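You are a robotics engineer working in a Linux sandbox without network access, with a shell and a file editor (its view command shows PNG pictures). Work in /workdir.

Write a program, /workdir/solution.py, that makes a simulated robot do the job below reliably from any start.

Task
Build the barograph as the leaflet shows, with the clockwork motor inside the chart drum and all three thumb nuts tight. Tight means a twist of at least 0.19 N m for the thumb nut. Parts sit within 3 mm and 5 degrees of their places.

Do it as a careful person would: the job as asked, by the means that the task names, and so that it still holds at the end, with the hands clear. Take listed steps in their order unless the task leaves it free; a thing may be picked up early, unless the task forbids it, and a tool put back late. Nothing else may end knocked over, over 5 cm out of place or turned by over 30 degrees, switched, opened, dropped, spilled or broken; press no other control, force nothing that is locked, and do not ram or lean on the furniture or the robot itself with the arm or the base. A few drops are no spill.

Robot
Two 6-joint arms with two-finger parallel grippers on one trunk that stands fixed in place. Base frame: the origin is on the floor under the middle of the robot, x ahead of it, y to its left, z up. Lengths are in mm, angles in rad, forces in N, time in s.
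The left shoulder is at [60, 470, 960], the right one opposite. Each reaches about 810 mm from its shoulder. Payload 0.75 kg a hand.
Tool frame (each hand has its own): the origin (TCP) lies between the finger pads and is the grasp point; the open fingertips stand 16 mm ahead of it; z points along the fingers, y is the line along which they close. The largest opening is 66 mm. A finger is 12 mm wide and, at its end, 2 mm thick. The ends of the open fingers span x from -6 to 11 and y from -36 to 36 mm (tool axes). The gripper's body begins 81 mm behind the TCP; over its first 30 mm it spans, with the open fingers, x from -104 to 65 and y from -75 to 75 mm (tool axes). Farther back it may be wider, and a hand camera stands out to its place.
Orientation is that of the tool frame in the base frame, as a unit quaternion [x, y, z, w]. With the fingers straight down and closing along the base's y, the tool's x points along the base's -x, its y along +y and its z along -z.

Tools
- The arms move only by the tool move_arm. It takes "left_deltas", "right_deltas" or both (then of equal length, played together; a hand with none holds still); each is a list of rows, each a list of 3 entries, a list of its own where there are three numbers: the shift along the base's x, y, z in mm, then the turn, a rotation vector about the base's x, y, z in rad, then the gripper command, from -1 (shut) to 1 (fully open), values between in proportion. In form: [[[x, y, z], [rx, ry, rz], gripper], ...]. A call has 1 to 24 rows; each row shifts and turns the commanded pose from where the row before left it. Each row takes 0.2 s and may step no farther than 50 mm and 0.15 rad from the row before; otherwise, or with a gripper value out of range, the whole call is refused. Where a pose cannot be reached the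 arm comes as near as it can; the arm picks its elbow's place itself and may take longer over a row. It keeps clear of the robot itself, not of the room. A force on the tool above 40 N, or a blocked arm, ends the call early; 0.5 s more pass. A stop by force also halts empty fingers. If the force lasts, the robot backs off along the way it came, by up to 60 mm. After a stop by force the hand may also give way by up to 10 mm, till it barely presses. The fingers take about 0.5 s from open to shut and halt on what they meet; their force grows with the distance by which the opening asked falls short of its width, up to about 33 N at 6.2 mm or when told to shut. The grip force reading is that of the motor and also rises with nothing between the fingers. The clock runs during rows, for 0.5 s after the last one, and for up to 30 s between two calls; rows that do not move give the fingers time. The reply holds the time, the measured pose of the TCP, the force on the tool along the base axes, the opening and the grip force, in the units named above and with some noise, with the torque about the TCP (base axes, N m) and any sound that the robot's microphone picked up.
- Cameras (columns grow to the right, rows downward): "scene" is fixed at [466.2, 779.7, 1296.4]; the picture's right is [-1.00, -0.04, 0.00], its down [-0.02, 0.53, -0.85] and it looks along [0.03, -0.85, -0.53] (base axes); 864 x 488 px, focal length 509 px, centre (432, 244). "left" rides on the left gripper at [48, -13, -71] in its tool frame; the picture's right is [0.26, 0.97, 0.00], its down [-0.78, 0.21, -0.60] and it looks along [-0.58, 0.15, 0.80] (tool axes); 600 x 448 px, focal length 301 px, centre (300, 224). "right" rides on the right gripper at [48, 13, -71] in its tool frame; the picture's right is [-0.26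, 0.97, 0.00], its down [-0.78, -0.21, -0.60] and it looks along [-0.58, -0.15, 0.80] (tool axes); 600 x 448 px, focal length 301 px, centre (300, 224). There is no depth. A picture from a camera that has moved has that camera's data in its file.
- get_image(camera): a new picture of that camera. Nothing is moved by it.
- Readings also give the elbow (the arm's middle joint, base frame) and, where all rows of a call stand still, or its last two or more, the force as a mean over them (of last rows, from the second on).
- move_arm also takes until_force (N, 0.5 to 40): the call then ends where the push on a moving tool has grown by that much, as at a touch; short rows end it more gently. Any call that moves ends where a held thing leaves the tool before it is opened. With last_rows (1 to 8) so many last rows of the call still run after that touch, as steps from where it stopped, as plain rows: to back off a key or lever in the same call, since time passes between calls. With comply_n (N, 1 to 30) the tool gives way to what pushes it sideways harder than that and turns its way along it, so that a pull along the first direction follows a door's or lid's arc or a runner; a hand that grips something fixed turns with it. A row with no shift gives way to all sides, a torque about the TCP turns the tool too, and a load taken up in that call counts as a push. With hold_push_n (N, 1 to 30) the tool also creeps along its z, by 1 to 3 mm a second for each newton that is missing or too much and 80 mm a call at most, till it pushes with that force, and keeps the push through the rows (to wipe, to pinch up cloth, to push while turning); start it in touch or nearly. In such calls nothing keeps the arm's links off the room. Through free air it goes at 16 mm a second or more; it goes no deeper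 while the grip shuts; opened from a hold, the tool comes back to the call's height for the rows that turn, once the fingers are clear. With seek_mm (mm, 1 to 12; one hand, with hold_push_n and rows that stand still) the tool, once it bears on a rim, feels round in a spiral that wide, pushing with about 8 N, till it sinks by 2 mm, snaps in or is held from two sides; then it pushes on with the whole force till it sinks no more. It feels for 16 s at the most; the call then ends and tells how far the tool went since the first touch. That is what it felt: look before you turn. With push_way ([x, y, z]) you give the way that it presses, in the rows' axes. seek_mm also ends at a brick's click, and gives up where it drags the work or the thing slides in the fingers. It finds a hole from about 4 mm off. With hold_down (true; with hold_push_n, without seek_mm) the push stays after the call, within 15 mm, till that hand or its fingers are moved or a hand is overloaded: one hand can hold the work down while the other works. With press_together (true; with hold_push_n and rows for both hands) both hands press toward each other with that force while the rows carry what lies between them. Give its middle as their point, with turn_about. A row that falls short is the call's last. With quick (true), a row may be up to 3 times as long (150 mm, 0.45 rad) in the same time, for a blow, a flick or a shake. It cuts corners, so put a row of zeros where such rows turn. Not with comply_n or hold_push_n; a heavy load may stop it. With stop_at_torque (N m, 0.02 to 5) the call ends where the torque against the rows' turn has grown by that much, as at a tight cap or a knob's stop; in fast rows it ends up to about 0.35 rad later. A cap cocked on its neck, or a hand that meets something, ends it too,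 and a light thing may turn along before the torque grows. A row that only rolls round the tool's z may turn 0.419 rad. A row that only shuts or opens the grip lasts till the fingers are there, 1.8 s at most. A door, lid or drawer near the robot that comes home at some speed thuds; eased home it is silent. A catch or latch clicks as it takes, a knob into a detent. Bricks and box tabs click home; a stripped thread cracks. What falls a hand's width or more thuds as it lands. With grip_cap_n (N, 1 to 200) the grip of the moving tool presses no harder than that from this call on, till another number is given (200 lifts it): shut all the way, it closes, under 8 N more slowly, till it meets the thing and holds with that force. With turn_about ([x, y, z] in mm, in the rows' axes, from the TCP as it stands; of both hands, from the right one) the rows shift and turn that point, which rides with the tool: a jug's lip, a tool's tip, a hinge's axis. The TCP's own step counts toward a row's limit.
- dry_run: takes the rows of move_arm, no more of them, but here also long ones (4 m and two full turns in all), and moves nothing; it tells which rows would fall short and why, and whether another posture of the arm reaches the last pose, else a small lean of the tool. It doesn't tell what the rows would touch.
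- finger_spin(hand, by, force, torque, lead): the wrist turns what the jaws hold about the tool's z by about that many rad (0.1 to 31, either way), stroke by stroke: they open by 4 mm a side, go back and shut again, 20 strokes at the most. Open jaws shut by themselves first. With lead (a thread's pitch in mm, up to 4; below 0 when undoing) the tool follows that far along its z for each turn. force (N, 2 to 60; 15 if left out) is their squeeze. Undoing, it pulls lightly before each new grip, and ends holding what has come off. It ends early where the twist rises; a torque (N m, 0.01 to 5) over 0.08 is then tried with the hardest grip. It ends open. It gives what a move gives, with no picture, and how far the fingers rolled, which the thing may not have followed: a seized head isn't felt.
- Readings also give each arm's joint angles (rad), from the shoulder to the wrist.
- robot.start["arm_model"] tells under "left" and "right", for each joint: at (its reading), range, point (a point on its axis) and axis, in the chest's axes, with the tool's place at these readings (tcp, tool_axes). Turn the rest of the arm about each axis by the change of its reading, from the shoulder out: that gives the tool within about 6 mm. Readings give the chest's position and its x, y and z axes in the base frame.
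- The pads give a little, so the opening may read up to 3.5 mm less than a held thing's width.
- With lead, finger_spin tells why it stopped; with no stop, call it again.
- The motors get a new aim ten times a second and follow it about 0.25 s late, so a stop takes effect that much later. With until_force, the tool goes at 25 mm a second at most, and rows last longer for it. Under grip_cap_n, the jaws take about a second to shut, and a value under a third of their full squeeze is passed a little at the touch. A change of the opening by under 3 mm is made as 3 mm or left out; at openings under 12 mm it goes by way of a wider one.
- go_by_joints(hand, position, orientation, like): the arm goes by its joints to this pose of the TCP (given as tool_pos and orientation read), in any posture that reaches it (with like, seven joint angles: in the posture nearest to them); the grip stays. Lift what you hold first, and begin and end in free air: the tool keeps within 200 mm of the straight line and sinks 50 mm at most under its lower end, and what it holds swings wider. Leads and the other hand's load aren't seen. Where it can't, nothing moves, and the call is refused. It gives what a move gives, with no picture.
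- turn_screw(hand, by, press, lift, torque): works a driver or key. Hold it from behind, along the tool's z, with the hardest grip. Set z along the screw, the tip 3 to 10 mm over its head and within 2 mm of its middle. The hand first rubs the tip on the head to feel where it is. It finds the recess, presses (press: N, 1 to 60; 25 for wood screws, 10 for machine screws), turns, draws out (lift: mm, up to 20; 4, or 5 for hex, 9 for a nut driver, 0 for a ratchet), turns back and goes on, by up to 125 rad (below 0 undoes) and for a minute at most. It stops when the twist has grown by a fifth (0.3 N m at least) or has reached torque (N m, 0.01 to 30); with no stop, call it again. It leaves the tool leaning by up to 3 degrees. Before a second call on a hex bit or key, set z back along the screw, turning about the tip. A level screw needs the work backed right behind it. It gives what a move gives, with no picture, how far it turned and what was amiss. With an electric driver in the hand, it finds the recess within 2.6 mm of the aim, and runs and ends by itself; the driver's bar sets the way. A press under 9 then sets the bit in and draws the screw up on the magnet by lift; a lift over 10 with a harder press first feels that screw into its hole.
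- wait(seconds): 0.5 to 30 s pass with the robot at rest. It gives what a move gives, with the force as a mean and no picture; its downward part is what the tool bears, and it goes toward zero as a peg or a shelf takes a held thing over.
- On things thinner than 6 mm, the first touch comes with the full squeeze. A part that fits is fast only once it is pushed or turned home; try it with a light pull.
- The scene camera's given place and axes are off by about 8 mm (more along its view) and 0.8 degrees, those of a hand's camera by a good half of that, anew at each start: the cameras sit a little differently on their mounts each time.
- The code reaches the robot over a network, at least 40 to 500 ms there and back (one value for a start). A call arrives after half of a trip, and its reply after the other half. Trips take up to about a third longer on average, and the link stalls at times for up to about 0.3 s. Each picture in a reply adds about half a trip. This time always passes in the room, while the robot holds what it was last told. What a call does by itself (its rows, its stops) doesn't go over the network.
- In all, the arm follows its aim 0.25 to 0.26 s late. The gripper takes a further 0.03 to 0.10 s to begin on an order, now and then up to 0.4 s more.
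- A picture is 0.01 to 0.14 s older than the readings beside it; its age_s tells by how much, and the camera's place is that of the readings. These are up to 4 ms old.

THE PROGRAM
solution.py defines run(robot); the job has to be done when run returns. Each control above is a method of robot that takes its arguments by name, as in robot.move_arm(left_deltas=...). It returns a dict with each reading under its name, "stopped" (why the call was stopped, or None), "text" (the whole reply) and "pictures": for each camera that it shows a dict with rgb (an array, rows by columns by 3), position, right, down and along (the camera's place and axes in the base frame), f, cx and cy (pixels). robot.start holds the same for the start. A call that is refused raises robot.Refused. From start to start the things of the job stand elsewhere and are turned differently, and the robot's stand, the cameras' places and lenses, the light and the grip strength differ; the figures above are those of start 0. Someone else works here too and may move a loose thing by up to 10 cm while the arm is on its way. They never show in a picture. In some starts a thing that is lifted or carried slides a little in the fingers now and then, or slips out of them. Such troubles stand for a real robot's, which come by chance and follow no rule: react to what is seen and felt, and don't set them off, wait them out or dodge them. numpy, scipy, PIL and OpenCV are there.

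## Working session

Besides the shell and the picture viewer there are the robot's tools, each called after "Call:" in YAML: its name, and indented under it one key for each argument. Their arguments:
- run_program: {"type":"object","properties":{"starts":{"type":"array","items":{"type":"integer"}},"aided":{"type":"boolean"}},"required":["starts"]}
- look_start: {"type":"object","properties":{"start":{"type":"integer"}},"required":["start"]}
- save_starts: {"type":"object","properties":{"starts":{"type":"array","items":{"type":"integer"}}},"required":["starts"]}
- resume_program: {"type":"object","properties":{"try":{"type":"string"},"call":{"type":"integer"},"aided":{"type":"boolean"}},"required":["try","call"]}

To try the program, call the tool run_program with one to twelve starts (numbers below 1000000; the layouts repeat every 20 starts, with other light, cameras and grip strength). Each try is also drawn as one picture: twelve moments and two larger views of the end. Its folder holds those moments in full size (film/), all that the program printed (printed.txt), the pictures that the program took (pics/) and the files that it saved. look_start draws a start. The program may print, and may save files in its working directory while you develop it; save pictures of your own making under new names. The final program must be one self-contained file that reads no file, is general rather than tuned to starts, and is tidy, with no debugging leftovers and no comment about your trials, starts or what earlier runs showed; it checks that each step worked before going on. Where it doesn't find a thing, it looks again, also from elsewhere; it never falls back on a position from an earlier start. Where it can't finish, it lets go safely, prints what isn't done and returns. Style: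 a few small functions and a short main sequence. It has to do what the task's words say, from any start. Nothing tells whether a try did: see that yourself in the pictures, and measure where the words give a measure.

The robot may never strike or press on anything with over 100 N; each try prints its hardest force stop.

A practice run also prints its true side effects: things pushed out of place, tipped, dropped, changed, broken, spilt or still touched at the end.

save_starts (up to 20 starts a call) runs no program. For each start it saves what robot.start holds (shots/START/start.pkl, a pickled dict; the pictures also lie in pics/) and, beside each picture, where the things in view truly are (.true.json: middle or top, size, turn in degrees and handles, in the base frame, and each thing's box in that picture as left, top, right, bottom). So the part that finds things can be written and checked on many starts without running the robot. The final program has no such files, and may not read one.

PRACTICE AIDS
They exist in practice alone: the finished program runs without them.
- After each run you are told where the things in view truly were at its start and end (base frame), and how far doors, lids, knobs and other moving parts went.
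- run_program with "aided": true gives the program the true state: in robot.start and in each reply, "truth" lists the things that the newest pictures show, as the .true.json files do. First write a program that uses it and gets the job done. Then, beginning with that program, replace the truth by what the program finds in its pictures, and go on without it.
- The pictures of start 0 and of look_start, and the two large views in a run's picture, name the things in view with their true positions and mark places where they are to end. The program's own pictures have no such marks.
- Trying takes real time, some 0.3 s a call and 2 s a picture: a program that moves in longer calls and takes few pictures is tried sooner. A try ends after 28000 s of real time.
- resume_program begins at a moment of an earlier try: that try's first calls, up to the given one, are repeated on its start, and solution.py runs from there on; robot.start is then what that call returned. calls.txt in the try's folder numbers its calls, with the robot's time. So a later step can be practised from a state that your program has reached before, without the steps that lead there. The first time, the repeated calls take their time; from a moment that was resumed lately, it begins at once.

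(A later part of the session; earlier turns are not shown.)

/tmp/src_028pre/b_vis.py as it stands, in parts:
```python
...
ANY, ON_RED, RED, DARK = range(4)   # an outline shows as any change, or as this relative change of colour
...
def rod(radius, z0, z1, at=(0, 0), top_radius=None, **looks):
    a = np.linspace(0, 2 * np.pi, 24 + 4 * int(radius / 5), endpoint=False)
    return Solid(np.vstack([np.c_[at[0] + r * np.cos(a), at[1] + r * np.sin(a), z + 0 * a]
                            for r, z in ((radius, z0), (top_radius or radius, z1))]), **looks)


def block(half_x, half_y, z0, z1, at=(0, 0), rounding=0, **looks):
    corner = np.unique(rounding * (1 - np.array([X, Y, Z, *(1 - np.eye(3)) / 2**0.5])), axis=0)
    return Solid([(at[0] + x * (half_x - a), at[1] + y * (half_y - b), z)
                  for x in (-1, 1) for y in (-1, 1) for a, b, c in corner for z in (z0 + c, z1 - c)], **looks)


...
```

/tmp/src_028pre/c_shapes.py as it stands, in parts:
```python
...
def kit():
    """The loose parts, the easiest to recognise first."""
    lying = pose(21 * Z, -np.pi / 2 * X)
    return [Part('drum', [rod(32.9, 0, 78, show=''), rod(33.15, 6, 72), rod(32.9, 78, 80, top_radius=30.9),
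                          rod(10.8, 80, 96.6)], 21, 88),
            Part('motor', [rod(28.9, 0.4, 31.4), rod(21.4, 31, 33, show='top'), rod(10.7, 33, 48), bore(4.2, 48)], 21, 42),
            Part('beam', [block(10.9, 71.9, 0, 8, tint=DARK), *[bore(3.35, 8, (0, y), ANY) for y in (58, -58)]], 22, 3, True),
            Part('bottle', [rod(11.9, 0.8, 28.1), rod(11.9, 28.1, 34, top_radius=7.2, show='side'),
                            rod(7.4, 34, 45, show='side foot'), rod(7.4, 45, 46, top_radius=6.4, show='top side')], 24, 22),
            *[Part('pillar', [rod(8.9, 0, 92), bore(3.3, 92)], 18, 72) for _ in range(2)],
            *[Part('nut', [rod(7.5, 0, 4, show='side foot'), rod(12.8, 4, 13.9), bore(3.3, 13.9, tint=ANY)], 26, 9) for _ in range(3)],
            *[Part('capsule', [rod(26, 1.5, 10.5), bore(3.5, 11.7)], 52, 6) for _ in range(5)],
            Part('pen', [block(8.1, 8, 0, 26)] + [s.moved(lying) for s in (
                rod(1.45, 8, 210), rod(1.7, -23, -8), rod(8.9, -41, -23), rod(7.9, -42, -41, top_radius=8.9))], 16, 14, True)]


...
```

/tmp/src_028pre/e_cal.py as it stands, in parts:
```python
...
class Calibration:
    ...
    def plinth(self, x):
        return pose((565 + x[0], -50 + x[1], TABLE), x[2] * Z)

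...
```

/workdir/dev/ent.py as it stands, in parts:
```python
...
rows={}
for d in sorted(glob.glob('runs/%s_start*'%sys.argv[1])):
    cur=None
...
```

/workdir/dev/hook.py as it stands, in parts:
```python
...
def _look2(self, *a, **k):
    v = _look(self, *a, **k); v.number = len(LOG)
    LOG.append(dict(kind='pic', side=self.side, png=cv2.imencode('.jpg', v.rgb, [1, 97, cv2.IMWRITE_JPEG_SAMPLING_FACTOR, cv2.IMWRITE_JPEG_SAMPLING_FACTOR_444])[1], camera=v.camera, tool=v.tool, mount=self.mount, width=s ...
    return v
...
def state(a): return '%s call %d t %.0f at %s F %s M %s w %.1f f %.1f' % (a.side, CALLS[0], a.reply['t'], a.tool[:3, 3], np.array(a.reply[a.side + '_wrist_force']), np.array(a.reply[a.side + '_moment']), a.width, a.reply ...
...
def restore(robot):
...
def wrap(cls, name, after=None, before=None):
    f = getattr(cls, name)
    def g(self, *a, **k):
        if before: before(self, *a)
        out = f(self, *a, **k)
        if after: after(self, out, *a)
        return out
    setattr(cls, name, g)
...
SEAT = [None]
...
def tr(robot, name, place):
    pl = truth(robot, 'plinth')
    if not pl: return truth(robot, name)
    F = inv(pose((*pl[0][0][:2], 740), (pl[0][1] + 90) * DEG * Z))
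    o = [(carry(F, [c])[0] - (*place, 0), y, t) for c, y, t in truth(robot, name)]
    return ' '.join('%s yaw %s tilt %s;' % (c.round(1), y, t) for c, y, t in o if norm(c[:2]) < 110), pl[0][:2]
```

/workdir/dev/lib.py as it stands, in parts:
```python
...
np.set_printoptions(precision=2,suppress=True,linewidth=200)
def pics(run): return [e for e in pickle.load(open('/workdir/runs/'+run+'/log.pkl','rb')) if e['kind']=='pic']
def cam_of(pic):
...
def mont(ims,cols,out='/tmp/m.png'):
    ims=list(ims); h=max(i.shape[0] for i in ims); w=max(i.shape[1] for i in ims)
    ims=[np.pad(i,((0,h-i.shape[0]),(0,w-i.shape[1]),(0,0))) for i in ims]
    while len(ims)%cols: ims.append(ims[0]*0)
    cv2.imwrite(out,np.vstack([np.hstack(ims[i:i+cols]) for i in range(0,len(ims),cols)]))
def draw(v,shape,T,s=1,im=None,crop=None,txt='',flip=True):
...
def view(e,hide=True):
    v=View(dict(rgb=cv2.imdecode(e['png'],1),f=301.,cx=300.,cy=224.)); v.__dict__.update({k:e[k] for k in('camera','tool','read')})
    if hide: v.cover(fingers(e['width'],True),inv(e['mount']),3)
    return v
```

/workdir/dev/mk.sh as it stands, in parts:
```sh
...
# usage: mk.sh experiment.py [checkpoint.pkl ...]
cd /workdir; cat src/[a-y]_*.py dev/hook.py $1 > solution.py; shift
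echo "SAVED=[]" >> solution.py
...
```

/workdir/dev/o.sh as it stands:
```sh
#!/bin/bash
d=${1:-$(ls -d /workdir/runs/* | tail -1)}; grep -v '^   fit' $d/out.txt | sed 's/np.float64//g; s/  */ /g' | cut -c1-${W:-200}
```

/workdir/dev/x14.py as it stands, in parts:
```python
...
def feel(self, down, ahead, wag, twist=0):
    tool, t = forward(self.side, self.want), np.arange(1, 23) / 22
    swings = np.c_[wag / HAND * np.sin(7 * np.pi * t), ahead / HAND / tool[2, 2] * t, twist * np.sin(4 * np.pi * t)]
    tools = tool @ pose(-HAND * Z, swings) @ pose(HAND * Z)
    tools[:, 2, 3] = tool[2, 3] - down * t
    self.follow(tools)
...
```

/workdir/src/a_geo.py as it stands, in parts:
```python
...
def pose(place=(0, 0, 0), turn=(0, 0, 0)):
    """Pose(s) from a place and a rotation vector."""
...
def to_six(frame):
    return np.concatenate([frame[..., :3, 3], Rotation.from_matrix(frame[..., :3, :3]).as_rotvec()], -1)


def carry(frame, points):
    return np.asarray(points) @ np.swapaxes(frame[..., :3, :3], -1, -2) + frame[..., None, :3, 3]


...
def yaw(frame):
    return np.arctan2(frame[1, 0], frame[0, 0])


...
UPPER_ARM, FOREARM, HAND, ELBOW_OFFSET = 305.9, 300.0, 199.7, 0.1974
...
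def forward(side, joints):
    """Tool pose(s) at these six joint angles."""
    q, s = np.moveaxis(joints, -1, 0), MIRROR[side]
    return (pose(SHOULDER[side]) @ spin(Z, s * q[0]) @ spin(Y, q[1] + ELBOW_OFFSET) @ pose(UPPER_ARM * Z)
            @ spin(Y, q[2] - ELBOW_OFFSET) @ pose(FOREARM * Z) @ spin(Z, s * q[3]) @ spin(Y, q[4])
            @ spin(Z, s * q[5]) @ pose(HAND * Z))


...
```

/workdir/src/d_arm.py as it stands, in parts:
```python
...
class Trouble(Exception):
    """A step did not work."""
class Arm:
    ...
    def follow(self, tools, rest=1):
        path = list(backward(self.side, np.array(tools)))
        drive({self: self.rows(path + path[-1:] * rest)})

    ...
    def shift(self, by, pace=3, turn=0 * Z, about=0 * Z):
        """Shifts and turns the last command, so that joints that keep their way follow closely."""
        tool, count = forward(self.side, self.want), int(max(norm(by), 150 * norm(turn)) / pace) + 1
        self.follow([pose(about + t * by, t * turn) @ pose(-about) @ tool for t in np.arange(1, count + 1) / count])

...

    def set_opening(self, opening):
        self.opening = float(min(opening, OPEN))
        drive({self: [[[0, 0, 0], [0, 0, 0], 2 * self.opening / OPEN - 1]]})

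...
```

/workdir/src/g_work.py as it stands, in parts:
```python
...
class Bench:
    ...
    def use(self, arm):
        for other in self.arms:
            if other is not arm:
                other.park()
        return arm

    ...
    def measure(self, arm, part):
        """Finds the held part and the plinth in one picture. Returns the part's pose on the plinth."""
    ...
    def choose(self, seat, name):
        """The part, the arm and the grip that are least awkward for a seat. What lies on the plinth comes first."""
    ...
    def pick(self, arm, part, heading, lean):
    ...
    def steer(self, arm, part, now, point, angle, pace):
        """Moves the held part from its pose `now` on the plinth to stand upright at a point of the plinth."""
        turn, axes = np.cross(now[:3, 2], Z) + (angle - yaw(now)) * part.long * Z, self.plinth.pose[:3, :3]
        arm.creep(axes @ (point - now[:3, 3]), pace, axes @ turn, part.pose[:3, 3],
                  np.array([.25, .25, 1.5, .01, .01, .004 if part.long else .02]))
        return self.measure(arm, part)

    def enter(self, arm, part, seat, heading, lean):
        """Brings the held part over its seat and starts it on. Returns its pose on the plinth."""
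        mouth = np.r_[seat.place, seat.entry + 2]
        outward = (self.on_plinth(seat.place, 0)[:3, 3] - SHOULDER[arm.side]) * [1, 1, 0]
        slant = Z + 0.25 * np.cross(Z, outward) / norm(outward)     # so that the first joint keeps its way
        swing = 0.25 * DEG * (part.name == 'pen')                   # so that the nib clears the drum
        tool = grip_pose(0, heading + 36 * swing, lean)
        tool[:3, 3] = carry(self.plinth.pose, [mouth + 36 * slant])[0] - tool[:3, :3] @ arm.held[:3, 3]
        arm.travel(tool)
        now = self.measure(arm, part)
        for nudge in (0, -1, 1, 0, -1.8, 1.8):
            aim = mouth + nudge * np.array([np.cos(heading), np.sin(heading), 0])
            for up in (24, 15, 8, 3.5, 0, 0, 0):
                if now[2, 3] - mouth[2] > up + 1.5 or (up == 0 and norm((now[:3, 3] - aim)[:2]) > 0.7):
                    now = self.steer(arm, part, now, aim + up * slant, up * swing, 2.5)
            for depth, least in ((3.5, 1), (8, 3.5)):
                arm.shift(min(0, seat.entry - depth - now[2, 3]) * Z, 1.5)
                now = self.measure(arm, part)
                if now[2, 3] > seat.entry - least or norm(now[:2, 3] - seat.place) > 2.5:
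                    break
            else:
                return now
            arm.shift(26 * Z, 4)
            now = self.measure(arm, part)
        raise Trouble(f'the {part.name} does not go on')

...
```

View /tmp/m.png

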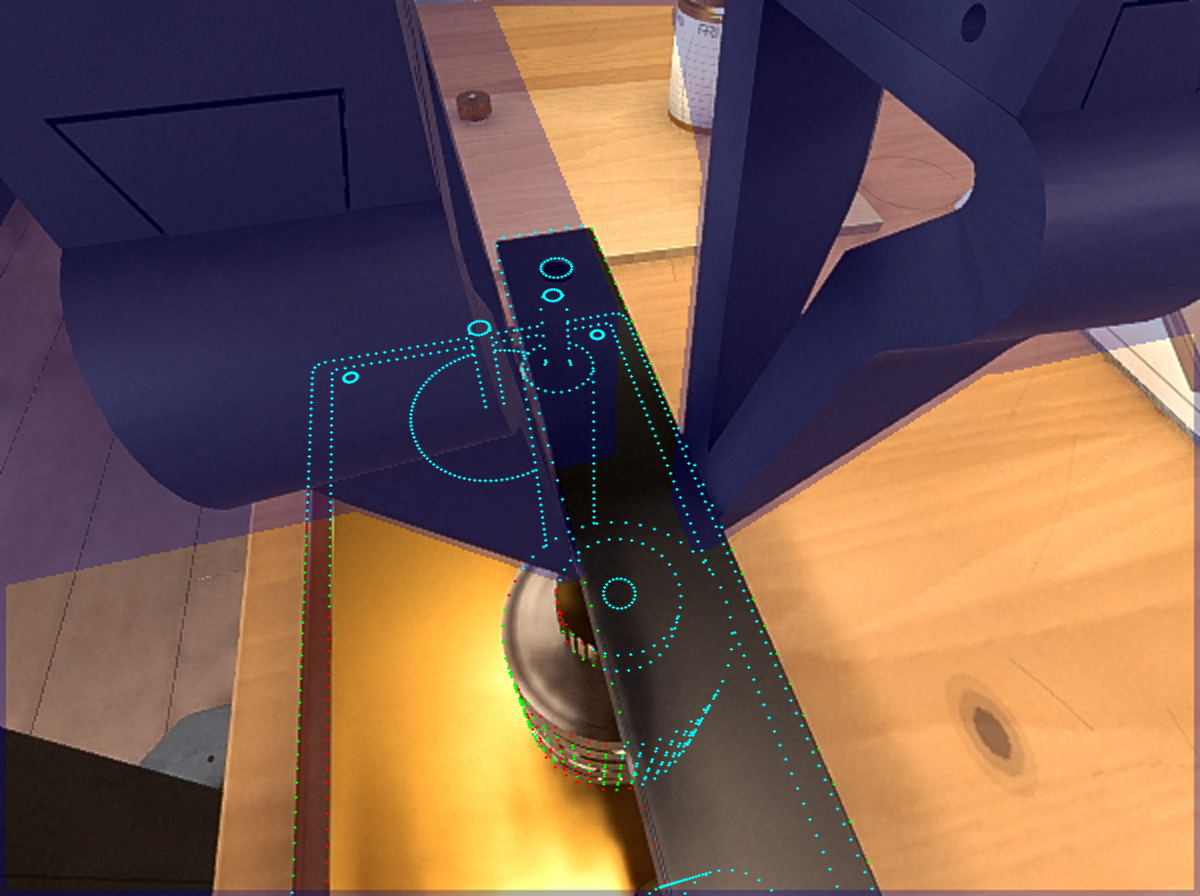

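```bash
cd /workdir; cat > dev/t.py <<'EOF'
from lib import *
L=pics('033_start8')
print([x for x in L[5]['truth'] if 'beam' in x['name']])
beam=kit()[2]
ims=[]
for i in (0,1,26,32,37,60):
    e=L[i]; v=view(e); C=inv(e['camera'])
    if 'part_pose' not in e: ims.append(v.rgb[::-1,::-1,::-1]); continue
    t={x['name']:x for x in e['truth']}
    b=[x for n,x in t.items() if 'beam' in n][0]; p=[x for n,x in t.items() if 'plinth' in n][0]
    now=inv(e['plinth'])@e['part_pose']; T=now.copy(); T[:3,3]=np.array(b['centre'])-p['centre']+[0,0,72-4]
    print(i,'held',to_six(inv(e['tool'])@e['part_pose'])[:3],'true held',(inv(e['tool'])@e['plinth']@T)[:3,3])
    v.free[:]=1
    ims.append(draw(v,beam.shape,C@e['plinth']@T,1))
mont(ims,3)
EOF
python3 dev/t.py; grep -B1 -A0 '^ picked' runs/033_start8/out.txt | head; grep '^   fit' runs/033_start8/out.txt | head -12 | cut -c1-200
```

```text
[{'name': 'cross beam', 'centre': [442.0, -84.0, 894.0], 'size': [144.0, 22.0, 8.0], 'yaw': -90.0, 'tilt': 1, 'foot_top_z': [889.0, 900.0]}]
26 held [ 2.73 -0.86 11.55] true held [ 5.49 -0.48  9.74]
32 held [ 2.74 -0.86 11.2 ] true held [ 6.45 -0.69  8.71]
37 held [ 3.05 -0.95 11.45] true held [ 5.39 -0.13  8.96]
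60 held [ 2.62 -0.98  9.77] true held [ 6.57 -0.34  6.77]
   fit 006 pic 1 locate n=3 share 0.79 moved [ 0.09  0.34 -0.08  0.26 -0.11 -0.05] sd [0.1  0.8  0.53 0.48 0.66 0.12]
 picked right call 729 t 1162 at [ 460.02 -373.16  798.63] F [-3.  -0.8 -7.5] M [ 0.05 -0.26  0.  ] w 21.2 f 29.7 held [ 2.74  0.   13.27] from [ 460.29 -375.48  751.21]
   fit 001 pic 0 locate n=3 share 0.69 moved [ 0.81  3.64 -2.7   0.1  -0.04  0.31] sd [0.11 0.5  0.53 0.26 0.28 0.1 ]
   fit 002 pic 0 locate n=3 share 0.69 moved [ 0.8   3.62 -2.69  0.1  -0.04  0.31] sd [0.11 0.5  0.53 0.26 0.28 0.1 ]
   fit 003 pic 0 locate n=3 share 0.72 moved [ 0.94  4.08 -3.4   0.34 -0.09  0.35] sd [0.11 0.53 0.6  0.47 0.65 0.12]
   fit 004 pic 1 locate n=3 share 0.79 moved [ 0.09  0.55 -0.09  0.08 -0.02 -0.08] sd [0.1  0.6  0.44 0.26 0.28 0.09]
   fit 005 pic 1 locate n=3 share 0.79 moved [ 0.09  0.55 -0.09  0.08 -0.02 -0.08] sd [0.1  0.6  0.44 0.26 0.28 0.09]
   fit 006 pic 1 locate n=3 share 0.79 moved [ 0.09  0.34 -0.08  0.26 -0.11 -0.05] sd [0.1  0.8  0.53 0.48 0.66 0.12]
   fit 007 pic 2 locate n=3 share 0.68 moved [ 0.85  0.05  0.85  0.58 -0.07  0.01] sd [0.19 1.   0.53 0.82 0.68 0.3 ]
   fit 008 pic 2 locate n=3 share 0.68 moved [ 0.85  0.05  0.84  0.58 -0.07  0.01] sd [0.19 1.   0.53 0.82 0.68 0.3 ]
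   fit 009 pic 2 locate n=3 share 0.64 moved [ 0.43  0.71  2.04  2.08 -0.08  0.56] sd [0.29 3.97 0.81 1.32 0.68 0.48]
   fit 010 pic 2 locate n=38 share 0.46 moved [ 0.65 -1.53  0.39  0.04 -0.01  0.2 ] sd [0.26 0.45 0.94 0.25 0.19 0.16]
   fit 011 pic 2 locate n=38 share 0.43 moved [0.65 0.85 0.35 0.07 0.14 0.22] sd [0.25 0.46 0.93 0.25 0.2  0.16]
   fit 012 pic 2 locate n=38 share 0.50 moved [ 2.3   2.29  5.94 -0.13  1.26  0.49] sd [0.44 0.83 1.52 0.49 0.34 0.2 ]
```

View /tmp/m.png

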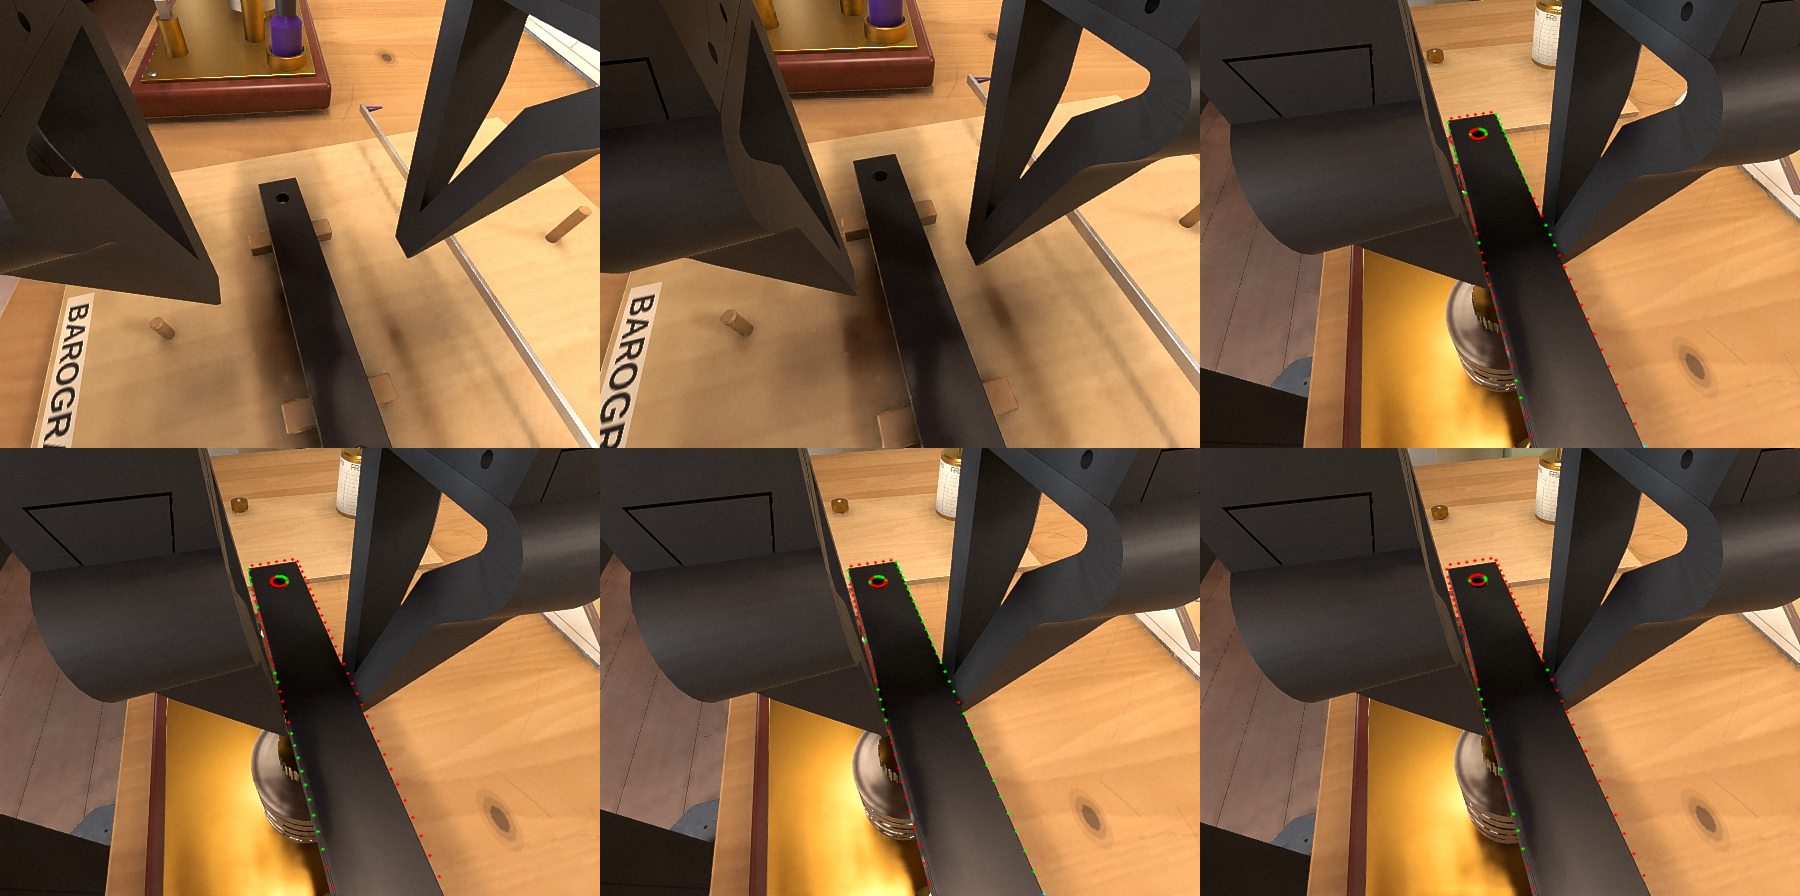

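```bash
cd /workdir; cat > dev/bias.py <<'EOF'
from lib import *
NAMES = dict(drum='drum', motor='motor', capsule='capsule', beam='beam', pillar='pillar', pen='pen arm', bottle='bottle', nut='nut')
MID=dict(drum=48,motor=24,capsule=6,beam=4,pillar=46,bottle=23,nut=7)
res={}
for d in sorted(glob.glob('runs/%s_start*'%sys.argv[1])):
    if not glob.glob(d+'/log.pkl'): continue
    for e in pics(d[5:]):
        if 'part_pose' not in e or e['part']=='pen' or not e['truth']: continue
        n=e['part']; p=[x for x in e['truth'] if 'plinth' in x['name']]
        if not p: continue
        F=pose((*p[0]['centre'][:2],740),yaw(e['plinth'])*Z); mid=carry(inv(e['plinth'])@e['part_pose'],[MID[n]*Z])[0]
        c=[carry(inv(F),[x['centre']])[0] for x in e['truth'] if NAMES[n] in x['name'] and 'board' not in x['name']]
        if not c: continue
        off=min((mid-x for x in c),key=norm)
        if norm(off)<9: res.setdefault((n,e['side']),{}).setdefault(d.split('start')[1],[]).append(off)
for k,v in res.items():
    print(k,'all',np.mean([np.mean(o,0) for o in v.values()],0).round(1))
    print('   ',' '.join('s%s%s±%s'%(s,np.mean(o,0).round(1),np.std(o,0).round(1)[1]) for s,o in v.items()).replace('  ',' '))
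EOF
python3 dev/bias.py 028
```

```text
('bottle', 'right') all [-0.1 -0.6  0.9]
    s1[ 0.2 -0.6 0.9]±0.4 s11[-0.4 -0.9 0.9]±0.4 s13[ 0.6 -0.6 0.8]±0.2 s2[ 1.8 -0.  0.6]±0.3 s4[-2.5 -1.9 1.5]±0.4 s5[0.7 0.1 0.7]±0.3 s7[-1. -0.6 0.7]±0.3 s8[ 0.1 -0.3 0.9]±0.2
('capsule', 'left') all [-0.1  0.1  0. ]
    s1[0. 0.2 0. ]±0.3 s11[0.1 0.1 0.2]±0.3 s13[0.1 0.2 0. ]±0.3 s2[ 0.7 0.1 -0.1]±0.4 s4[-0.6 -0.4 0. ]±0.3 s5[ 0.  0.7 -0.1]±0.3 s7[-0.5 0.3 0. ]±0.3 s8[-0.2 0.1 0. ]±0.4
('nut', 'right') all [ 0.2  0.3 -0.3]
    s1[ 0.3 0.4 -0.2]±0.3 s11[ 0. -0.1 -0.2]±0.3 s13[ 0.3 0.5 -0.3]±0.3 s2[ 1.2 0.9 -1.1]±0.2 s4[-1.3 -0.  0.3]±0.3 s5[ 0.6 0.4 -0.4]±0.7 s7[-0.1 0.4 -0. ]±0.3 s8[ 0.9 0. -0.2]±0.4
('pillar', 'right') all [ 0.   0.3 -0.2]
    s1[ 0.1 0.2 -0.1]±0.8 s11[ 0.3 0.7 -0.7]±0.4 s13[ 0.1 0.7 -0.3]±0.3 s2[ 0.3 0.5 -0.3]±0.4 s4[-0.5 -0.1 0. ]±0.3 s5[ 0.6 -0.3 -0.3]±0.4 s7[-0.1 0.6 0. ]±0.4 s8[-0.4 -0. -0.2]±0.4
('beam', 'right') all [-0.1  2.1 -1.1]
    s1[ 0.5 2.3 -1.9]±0.6 s11[-1.1 2.7 -1.3]±1.3 s13[-0.1 1.8 -0.6]±0.3 s2[-0.8 1.4 -0.2]±1.2 s4[-1.4 1. -0.1]±0.4 s5[ 1.1 1.2 -0.7]±0.5 s7[ 0.2 2.4 -1.7]±0.3 s8[ 0.4 3.9 -2.4]±1.2
('nut', 'left') all [ 0.2 -0.3 -1. ]
    s13[ 0.8 -0.7 -0.3]±0.2 s4[1.2 0.4 0.4]±0.3 s5[-0.5 -0.1 -4.4]±0.3 s7[-0.5 -0.5 -0.5]±0.4 s8[-0. -0.8 -0.4]±0.2
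('motor', 'left') all [0.2 0.3 0.7]
    s13[-0.  0.3 0.5]±0.3 s4[1.2 0.5 0.9]±0.3 s7[-0.6 0.2 0.6]±0.2
('drum', 'left') all [0.1 0.3 0.2]
    s13[-0.1 0.5 0.1]±0.3 s4[1. 0.4 0.3]±0.3 s7[-0.5 -0.1 0. ]±0.5
```

```bash
cd /workdir; cp -r src /tmp/src_033; python3 - <<'EOF'
import re
def sub(f,a,b):
    s=open(f).read(); assert s.count(a)==1,(f,a,s.count(a)); open(f,'w').write(s.replace(a,b))
sub('src/c_shapes.py','block(10.9, 71.9, 0, 8, tint=DARK)','block(10.7, 71.9, 0, 8, tint=DARK)')
sub('src/d_arm.py','''    def set_opening(self''','''    def feel(self, twist):
        """Presses down lightly while the wrist sweeps the tool forward in a zigzag, so that a bore finds its rod."""
        tool, t = forward(self.side, self.want), np.arange(1, 23) / 22
        swings = np.c_[4 / HAND * np.sin(7 * np.pi * t), 5 / HAND / tool[2, 2] * t, twist * np.sin(4 * np.pi * t)]
        tools = tool @ pose(-HAND * Z, swings) @ pose(HAND * Z)
        tools[:, 2, 3] = tool[2, 3] - 3.5 * t
        self.follow(tools)

    def set_opening(self''')
s=open('src/g_work.py').read()
a=s.index('        for nudge in (0, -1'); b=s.index("        raise Trouble(f'the {part.name} does not go on')")
s=s[:a]+'''        for short in (2, 4, 0, 2, 4, 0):
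            aim = mouth - short * np.array([np.cos(heading), np.sin(heading), 0]) @ self.plinth.pose[:3, :3]
            for up in (22, 12, 4, 1, 1):
                if now[2, 3] - mouth[2] > up + 1.5 or (up == 1 and norm((now[:3, 3] - aim)[:2]) > 1.8):
                    now = self.steer(arm, part, now, aim + up * slant, up * swing, 2.5)
            arm.shift(min(0, seat.entry - 2.5 - now[2, 3]) * Z, 1.5)
            for _ in range(2):
                arm.feel(0.04 * (part.name == 'beam'))
                now = self.measure(arm, part)
                if now[2, 3] + 58 * abs(now[2, 1]) * part.long < seat.entry - 4:
                    return now
            arm.shift(34 * Z, 4)
            now = self.measure(arm, part)
'''+s[b:]
open('src/g_work.py','w').write(s)
sub('dev/hook.py',"camera=v.camera, tool","f=v.focal, camera=v.camera, tool")
sub('dev/lib.py',"f=301.,","f=e.get('f',301.),")
open('dev/hook.py','a').write('''
def _feel(a, *r): print('  feel', state(a))
wrap(Arm, 'feel', lambda a, o, *r: _feel(a))
def _true(b, now, a, p):
    if a.robot.truth and now[2, 3] - SEAT[0].entry < 1.5 and p.name in ('beam', 'motor', 'drum', 'pen'): print('     true', tr(a.robot, NAMES[p.name], SEAT[0].place)[0])
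wrap(Bench, 'measure', _true)
''')
EOF
cat > dev/x15.py <<'EOF'
def main(robot):
    b, seats = restore(robot); seat = seats[0]
    _, arm, part, lean, ph, sh = b.choose(seat, seat.part)
    b.pick(b.use(arm), part, ph, lean)
    for trial in range(7):
        print('trial', trial, 'call', CALLS[0])
        now = b.enter(arm, part, seat, sh, lean)
        arm.shift(-5 * Z, 2); b.measure(arm, part)
        arm.shift(34 * Z, 3)
        if CALLS[0] > b.cp['call'] + 170: break
EOF
dev/mk.sh dev/x15.py runs/028_start8/cp_09.pkl
```

```text
1244 solution.py
```

Call:
resume_program:
  try: "028_start8"
  call: 718
  aided: true

```text
start 8: the program ran to its end; ended at 1449 s after 157 calls; force stops 0; side effects: bg beam is still touched; picture: runs/034_start8/film.png
truly, at the start (base frame, mm): aneroid capsule middle [450.0, 226.0, 754.0], turned -92.0 degrees; aneroid capsule middle [453.0, 296.0, 754.0], turned -92.0 degrees; aneroid capsule middle [525.0, 223.0, 754.0], turned -92.0 degrees; aneroid capsule middle [528.0, 293.0, 754.0], turned -92.0 degrees; aneroid capsule middle [531.0, 363.0, 754.0], turned -92.0 degrees; brass pillar middle [593.0, -290.0, 794.0], turned -80.0 degrees; brass pillar middle [604.0, -349.0, 794.0], turned -80.0 degrees; cross beam middle [466.0, -377.0, 760.0], turned -80.0 degrees; clockwork motor middle [630.0, 219.0, 772.0], turned -92.0 degrees; chart drum middle [635.0, 329.0, 796.0], turned -92.0 degrees; pen arm middle [535.0, -381.0, 770.0], turned -80.0 degrees; ink bottle middle [414.0, -457.0, 771.0], turned -80.0 degrees; thumb nut middle [391.0, -324.0, 755.0], turned -80.0 degrees; thumb nut middle [401.0, -383.0, 755.0], turned -80.0 degrees; thumb nut middle [456.0, 369.0, 755.0], turned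 -92.0 degrees; barograph drum board middle [548.0, 287.0, 752.0], turned -92.0 degrees
truly, at the end (base frame, mm): aneroid capsule middle [444.0, -77.0, 796.0], turned -137.0 degrees; aneroid capsule middle [444.0, -77.0, 832.0], turned -92.0 degrees; aneroid capsule middle [444.0, -77.0, 808.0], turned -134.0 degrees; aneroid capsule middle [444.0, -77.0, 820.0], turned -119.0 degrees; aneroid capsule middle [443.0, -77.0, 784.0], turned -6.0 degrees; brass pillar middle [443.0, -135.0, 816.0], turned -62.0 degrees; brass pillar middle [444.0, -18.0, 816.0], turned -52.0 degrees; cross beam middle [445.0, -74.0, 911.0], turned -91.0 degrees; clockwork motor middle [630.0, 219.0, 772.0], turned -92.0 degrees; chart drum middle [635.0, 329.0, 796.0], turned -92.0 degrees; pen arm middle [535.0, -381.0, 770.0], turned -80.0 degrees; ink bottle middle [469.0, -179.0, 793.0], turned -43.0 degrees; thumb nut middle [391.0, -324.0, 755.0], turned -80.0 degrees; thumb nut middle [443.0, -77.0, 845.0], turned -56.0 degrees; thumb nut middle [456.0, 369.0, 755.0], turned -92.0 degrees; barograph plinth middle [424.0, -52.0, 812.0], turned -90.0 degrees
```

```bash
cd /workdir; W=600 dev/o.sh | sed 's/ w [0-9].*//; s/feel right call [0-9]* t [0-9]* at \[[^]]*\]/feel/; s/ M \[.*//' | awk '/^ m/{if ($0 ~ / [0-9][0-9]\.[0-9]* *\] tilt/) next} {print}' 
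```

```text
== beam (20, -25) right cost 2.3 lean 0 h 100 90 call 718
 picked right call 729 t 1162 at [ 461.18 -374.82 799.51] F [-2.2 -0.8 -7.4]
trial 0 call 729
 m 5 [-2.2 -2.49 0.9 ] tilt [0.37 0.06] yaw 0.1 held [ 3.17 -0.63 12.01]
 true [ -2. -4. 150.] yaw -90.0 tilt 0;
 m 6 [-1.34 -2.27 1.24] tilt [0.44 0.87] yaw 0.2 held [ 3.03 -0.48 11.35]
 true [ -1. -4. 150.] yaw -90.0 tilt 0;
 feel F [5.2 4.5 3.5]
 m 7 [ 1.49 2.07 -2.07] tilt [-0.07 -1.23] yaw -0.4 held [ 3.28 -0.54 11.77]
 true [ 1. 1. 147.] yaw -90.0 tilt 1;
 feel F [-5.2 -8.8 1.6]
 m 8 [ 1.08 2.96 -3.57] tilt [ 0.35 -1.08] yaw -0.0 held [ 3.2 -0.53 10.53]
 true [ 1. 1. 145.] yaw -90.0 tilt 2;
 m 12 [-1.5 -2.27 8.26] tilt [0.13 1.32] yaw 0.3 held [ 6.83 -0.56 10.94]
 m 13 [-0.34 -1.46 3.08] tilt [-0.3 -0.09] yaw -0.3 held [ 6.83 -0.07 10.91]
 m 14 [-0.15 -3.23 2.58] tilt [-0.3 -0.18] yaw -0.4 held [ 6.56 -0.48 10.76]
 feel F [ 0.9 -1.5 9.2]
 m 15 [ 3.35 -2.68 -1.73] tilt [-0.53 -1.96] yaw 0.6 held [ 6.36 -0.4 11.6 ]
 true [ 4. -1. 148.] yaw -90.0 tilt 0;
 feel F [-7.3 -8.1 -1.2]
 m 16 [ 0.23 0.42 -13.99] tilt [ 0.35 -2.61] yaw -0.1 held [ 6.36 -0.61 11.31]
 true [ 1. 1. 135.] yaw -91.0 tilt 2;
 m 17 [ 0.39 0.34 -15.31] tilt [ 0.27 -1.5 ] yaw 0.1 held [ 6.82 -0.38 11.25]
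 true [ 1. 1. 134.] yaw -91.0 tilt 1;
trial 1 call 765
 m 21 [ 0.71 -2.97 4.32] tilt [0.24 0.1 ] yaw 0.0 held [ 5.51 -0.3 13.47]
 feel F [-1.6 -0.7 -0.2]
 m 22 [ 0.55 0.53 -5. ] tilt [ 0.23 -1.1 ] yaw -0.7 held [ 4.85 -0.48 10.97]
 true [ 1. 0. 144.] yaw -91.0 tilt 1;
 feel F [-0.6 -2. 2.3]
 m 23 [ 0.98 2.9 -10.59] tilt [ 0.25 -1.8 ] yaw 0.5 held [ 4.57 -0.42 11.12]
 true [ 0. 1. 139.] yaw -90.0 tilt 0;
 m 24 [ 1.03 2.86 -11.01] tilt [ 0.19 -1.74] yaw 0.4 held [ 4.37 -0.68 11.15]
 true [ 0. 1. 138.] yaw -90.0 tilt 0;
trial 2 call 781
 m 28 [-1.03 -1.19 5.44] tilt [-0.12 -0.94] yaw 0.3 held [ 5.09 -0.54 11.07]
 m 29 [ 0.18 -2.22 5.56] tilt [-0.15 -0.07] yaw -0.1 held [ 5.38 -0.62 11.37]
 m 30 [ 0.02 -3.58 1.21] tilt [-0.22 -0.97] yaw 0.2 held [ 4.95 -0.58 10.73]
 true [ -1. -4. 151.] yaw -90.0 tilt 1;
 feel F [3.3 2.9 8.5]
 m 31 [ 3.46 -0.05 -1.19] tilt [-0.69 -0.36] yaw 0.5 held [ 5.02 -0.66 10.82]
 true [ 2. -1. 148.] yaw -89.0 tilt 0;
 feel F [-5.5 -7.4 0.3]
 m 32 [ 1.12 2.78 -13.58] tilt [ 0.43 -2.77] yaw 0.6 held [ 4.68 -0.42 10.44]
 true [ 0. 1. 136.] yaw -90.0 tilt 1;
 m 33 [ 1.02 3.08 -15.42] tilt [ 0.31 -2.59] yaw 0.6 held [ 5.02 -0.77 10.37]
 true [ 0. 1. 134.] yaw -90.0 tilt 0;
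trial 3 call 801
 m 37 [-0.76 -1.79 5.81] tilt [-0.13 -0.37] yaw 0.3 held [ 5.58 -0.61 10.17]
 m 38 [-0.15 -1.63 4.95] tilt [ 0.13 -0.83] yaw -0.1 held [ 5.56 -0.96 10.16]
 m 39 [ 0.58 -2.68 4.8 ] tilt [ 0.17 -0.82] yaw 0.1 held [ 5.78 -0.59 10.34]
 feel F [ 7.8 7.2 14.1]
 m 40 [ 5.21 0.85 -1.79] tilt [-0.84 -2.12] yaw 1.4 held [ 5.59 -0.89 9.83]
 true [ 4. -1. 148.] yaw -89.0 tilt 1;
 feel F [5.3 4.9 6.3]
 m 41 [ 1.06 2.78 -12.55] tilt [ 0.29 -2.62] yaw 0.9 held [ 5.48 -0.84 7.02]
 true [ 0. 1. 136.] yaw -90.0 tilt 8;
 m 42 [ 1.21 2.75 -13.47] tilt [ 0.25 -2.68] yaw 0.9 held [ 5.34 -1.36 7.12]
 true [ 0. 1. 136.] yaw -90.0 tilt 7;
trial 4 call 821
 m 45 [-1.66 -0.84 9.76] tilt [0.08 0.27] yaw -0.2 held [ 4.93 -1.55 10.36]
 m 46 [-2.04 -1.47 4.68] tilt [0.26 0.22] yaw -0.2 held [ 4.93 -1.39 10.52]
 m 47 [ 0.38 -2.93 4.01] tilt [0.21 0.08] yaw 0.2 held [ 5.04 -1.67 10. ]
 feel F [ 0.1 -2.5 4.2]
 m 48 [ 4.5 -0.04 -5.25] tilt [-0.35 -2.77] yaw -0.5 held [ 4.69 -1.71 10.63]
 true [ 2. -2. 148.] yaw -91.0 tilt 7;
 feel F [2.9 2.3 3.2]
 m 49 [ 1.76 4. -12.68] tilt [ 0.07 -2.77] yaw 0.6 held [ 5.08 -1.81 10.19]
 true [ 0. 1. 140.] yaw -90.0 tilt 7;
 m 50 [ 1.43 4.09 -15.28] tilt [ 0.06 -1.52] yaw 0.2 held [ 4.71 -1.73 8.12]
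 true [ 0. 1. 135.] yaw -90.0 tilt 7;
trial 5 call 839
 m 54 [-0.15 -0.94 9.32] tilt [-0.41 -0.18] yaw -0.0 held [ 4.98 -2.15 10.54]
 m 55 [-0.32 -2.6 3.8 ] tilt [ 0.06 -0.26] yaw -0.1 held [ 4.61 -1.9 10.56]
 feel F [1.8 1.7 3.3]
 m 56 [ 2.12 1.84 -5.85] tilt [-0.19 -2.29] yaw -0.1 held [ 4.75 -2.09 10.67]
 true [ 0. -1. 147.] yaw -91.0 tilt 7;
 feel F [3.1 1.4 4. ]
 m 57 [ 1.2 3.67 -13.23] tilt [ 0.2 -1.01] yaw 0.1 held [ 5.25 -1.21 6.73]
 true [ 0. 1. 136.] yaw -90.0 tilt 6;
 m 58 [ 1.3 3.42 -13.1 ] tilt [ 0.27 -0.78] yaw -0.1 held [ 5.21 -1.24 6.75]
 true [ 0. 1. 136.] yaw -90.0 tilt 6;
trial 6 call 857
 m 62 [-0.94 -0.56 6.12] tilt [-0.05 -0.22] yaw -0.2 held [ 4.96 -1.68 9.81]
 m 63 [-0.12 -1.16 4.24] tilt [-0.16 -0.39] yaw -0.2 held [ 4.78 -1.83 10.07]
 feel F [3.9 0.8 8.7]
 m 64 [ 5.27 0.31 -5.05] tilt [-0.69 -1.98] yaw 0.3 held [ 4.6 -1.61 9.46]
 true [ 3. -2. 148.] yaw -90.0 tilt 5;
 feel F [3.2 1.4 4.6]
 m 65 [ 1.31 3.85 -11.2 ] tilt [ 0.31 -0.1 ] yaw -0.2 held [ 5. -1.78 7.71]
 true [ 0. 1. 139.] yaw -91.0 tilt 6;
 m 66 [ 1.19 4.51 -14.41] tilt [0.38 0.65] yaw -0.5 held [ 4.77 -1.59 6.33]
 true [ -1. 1. 135.] yaw -90.0 tilt 6;
real 752 s cpu 82 s calls 875 pics 67
```

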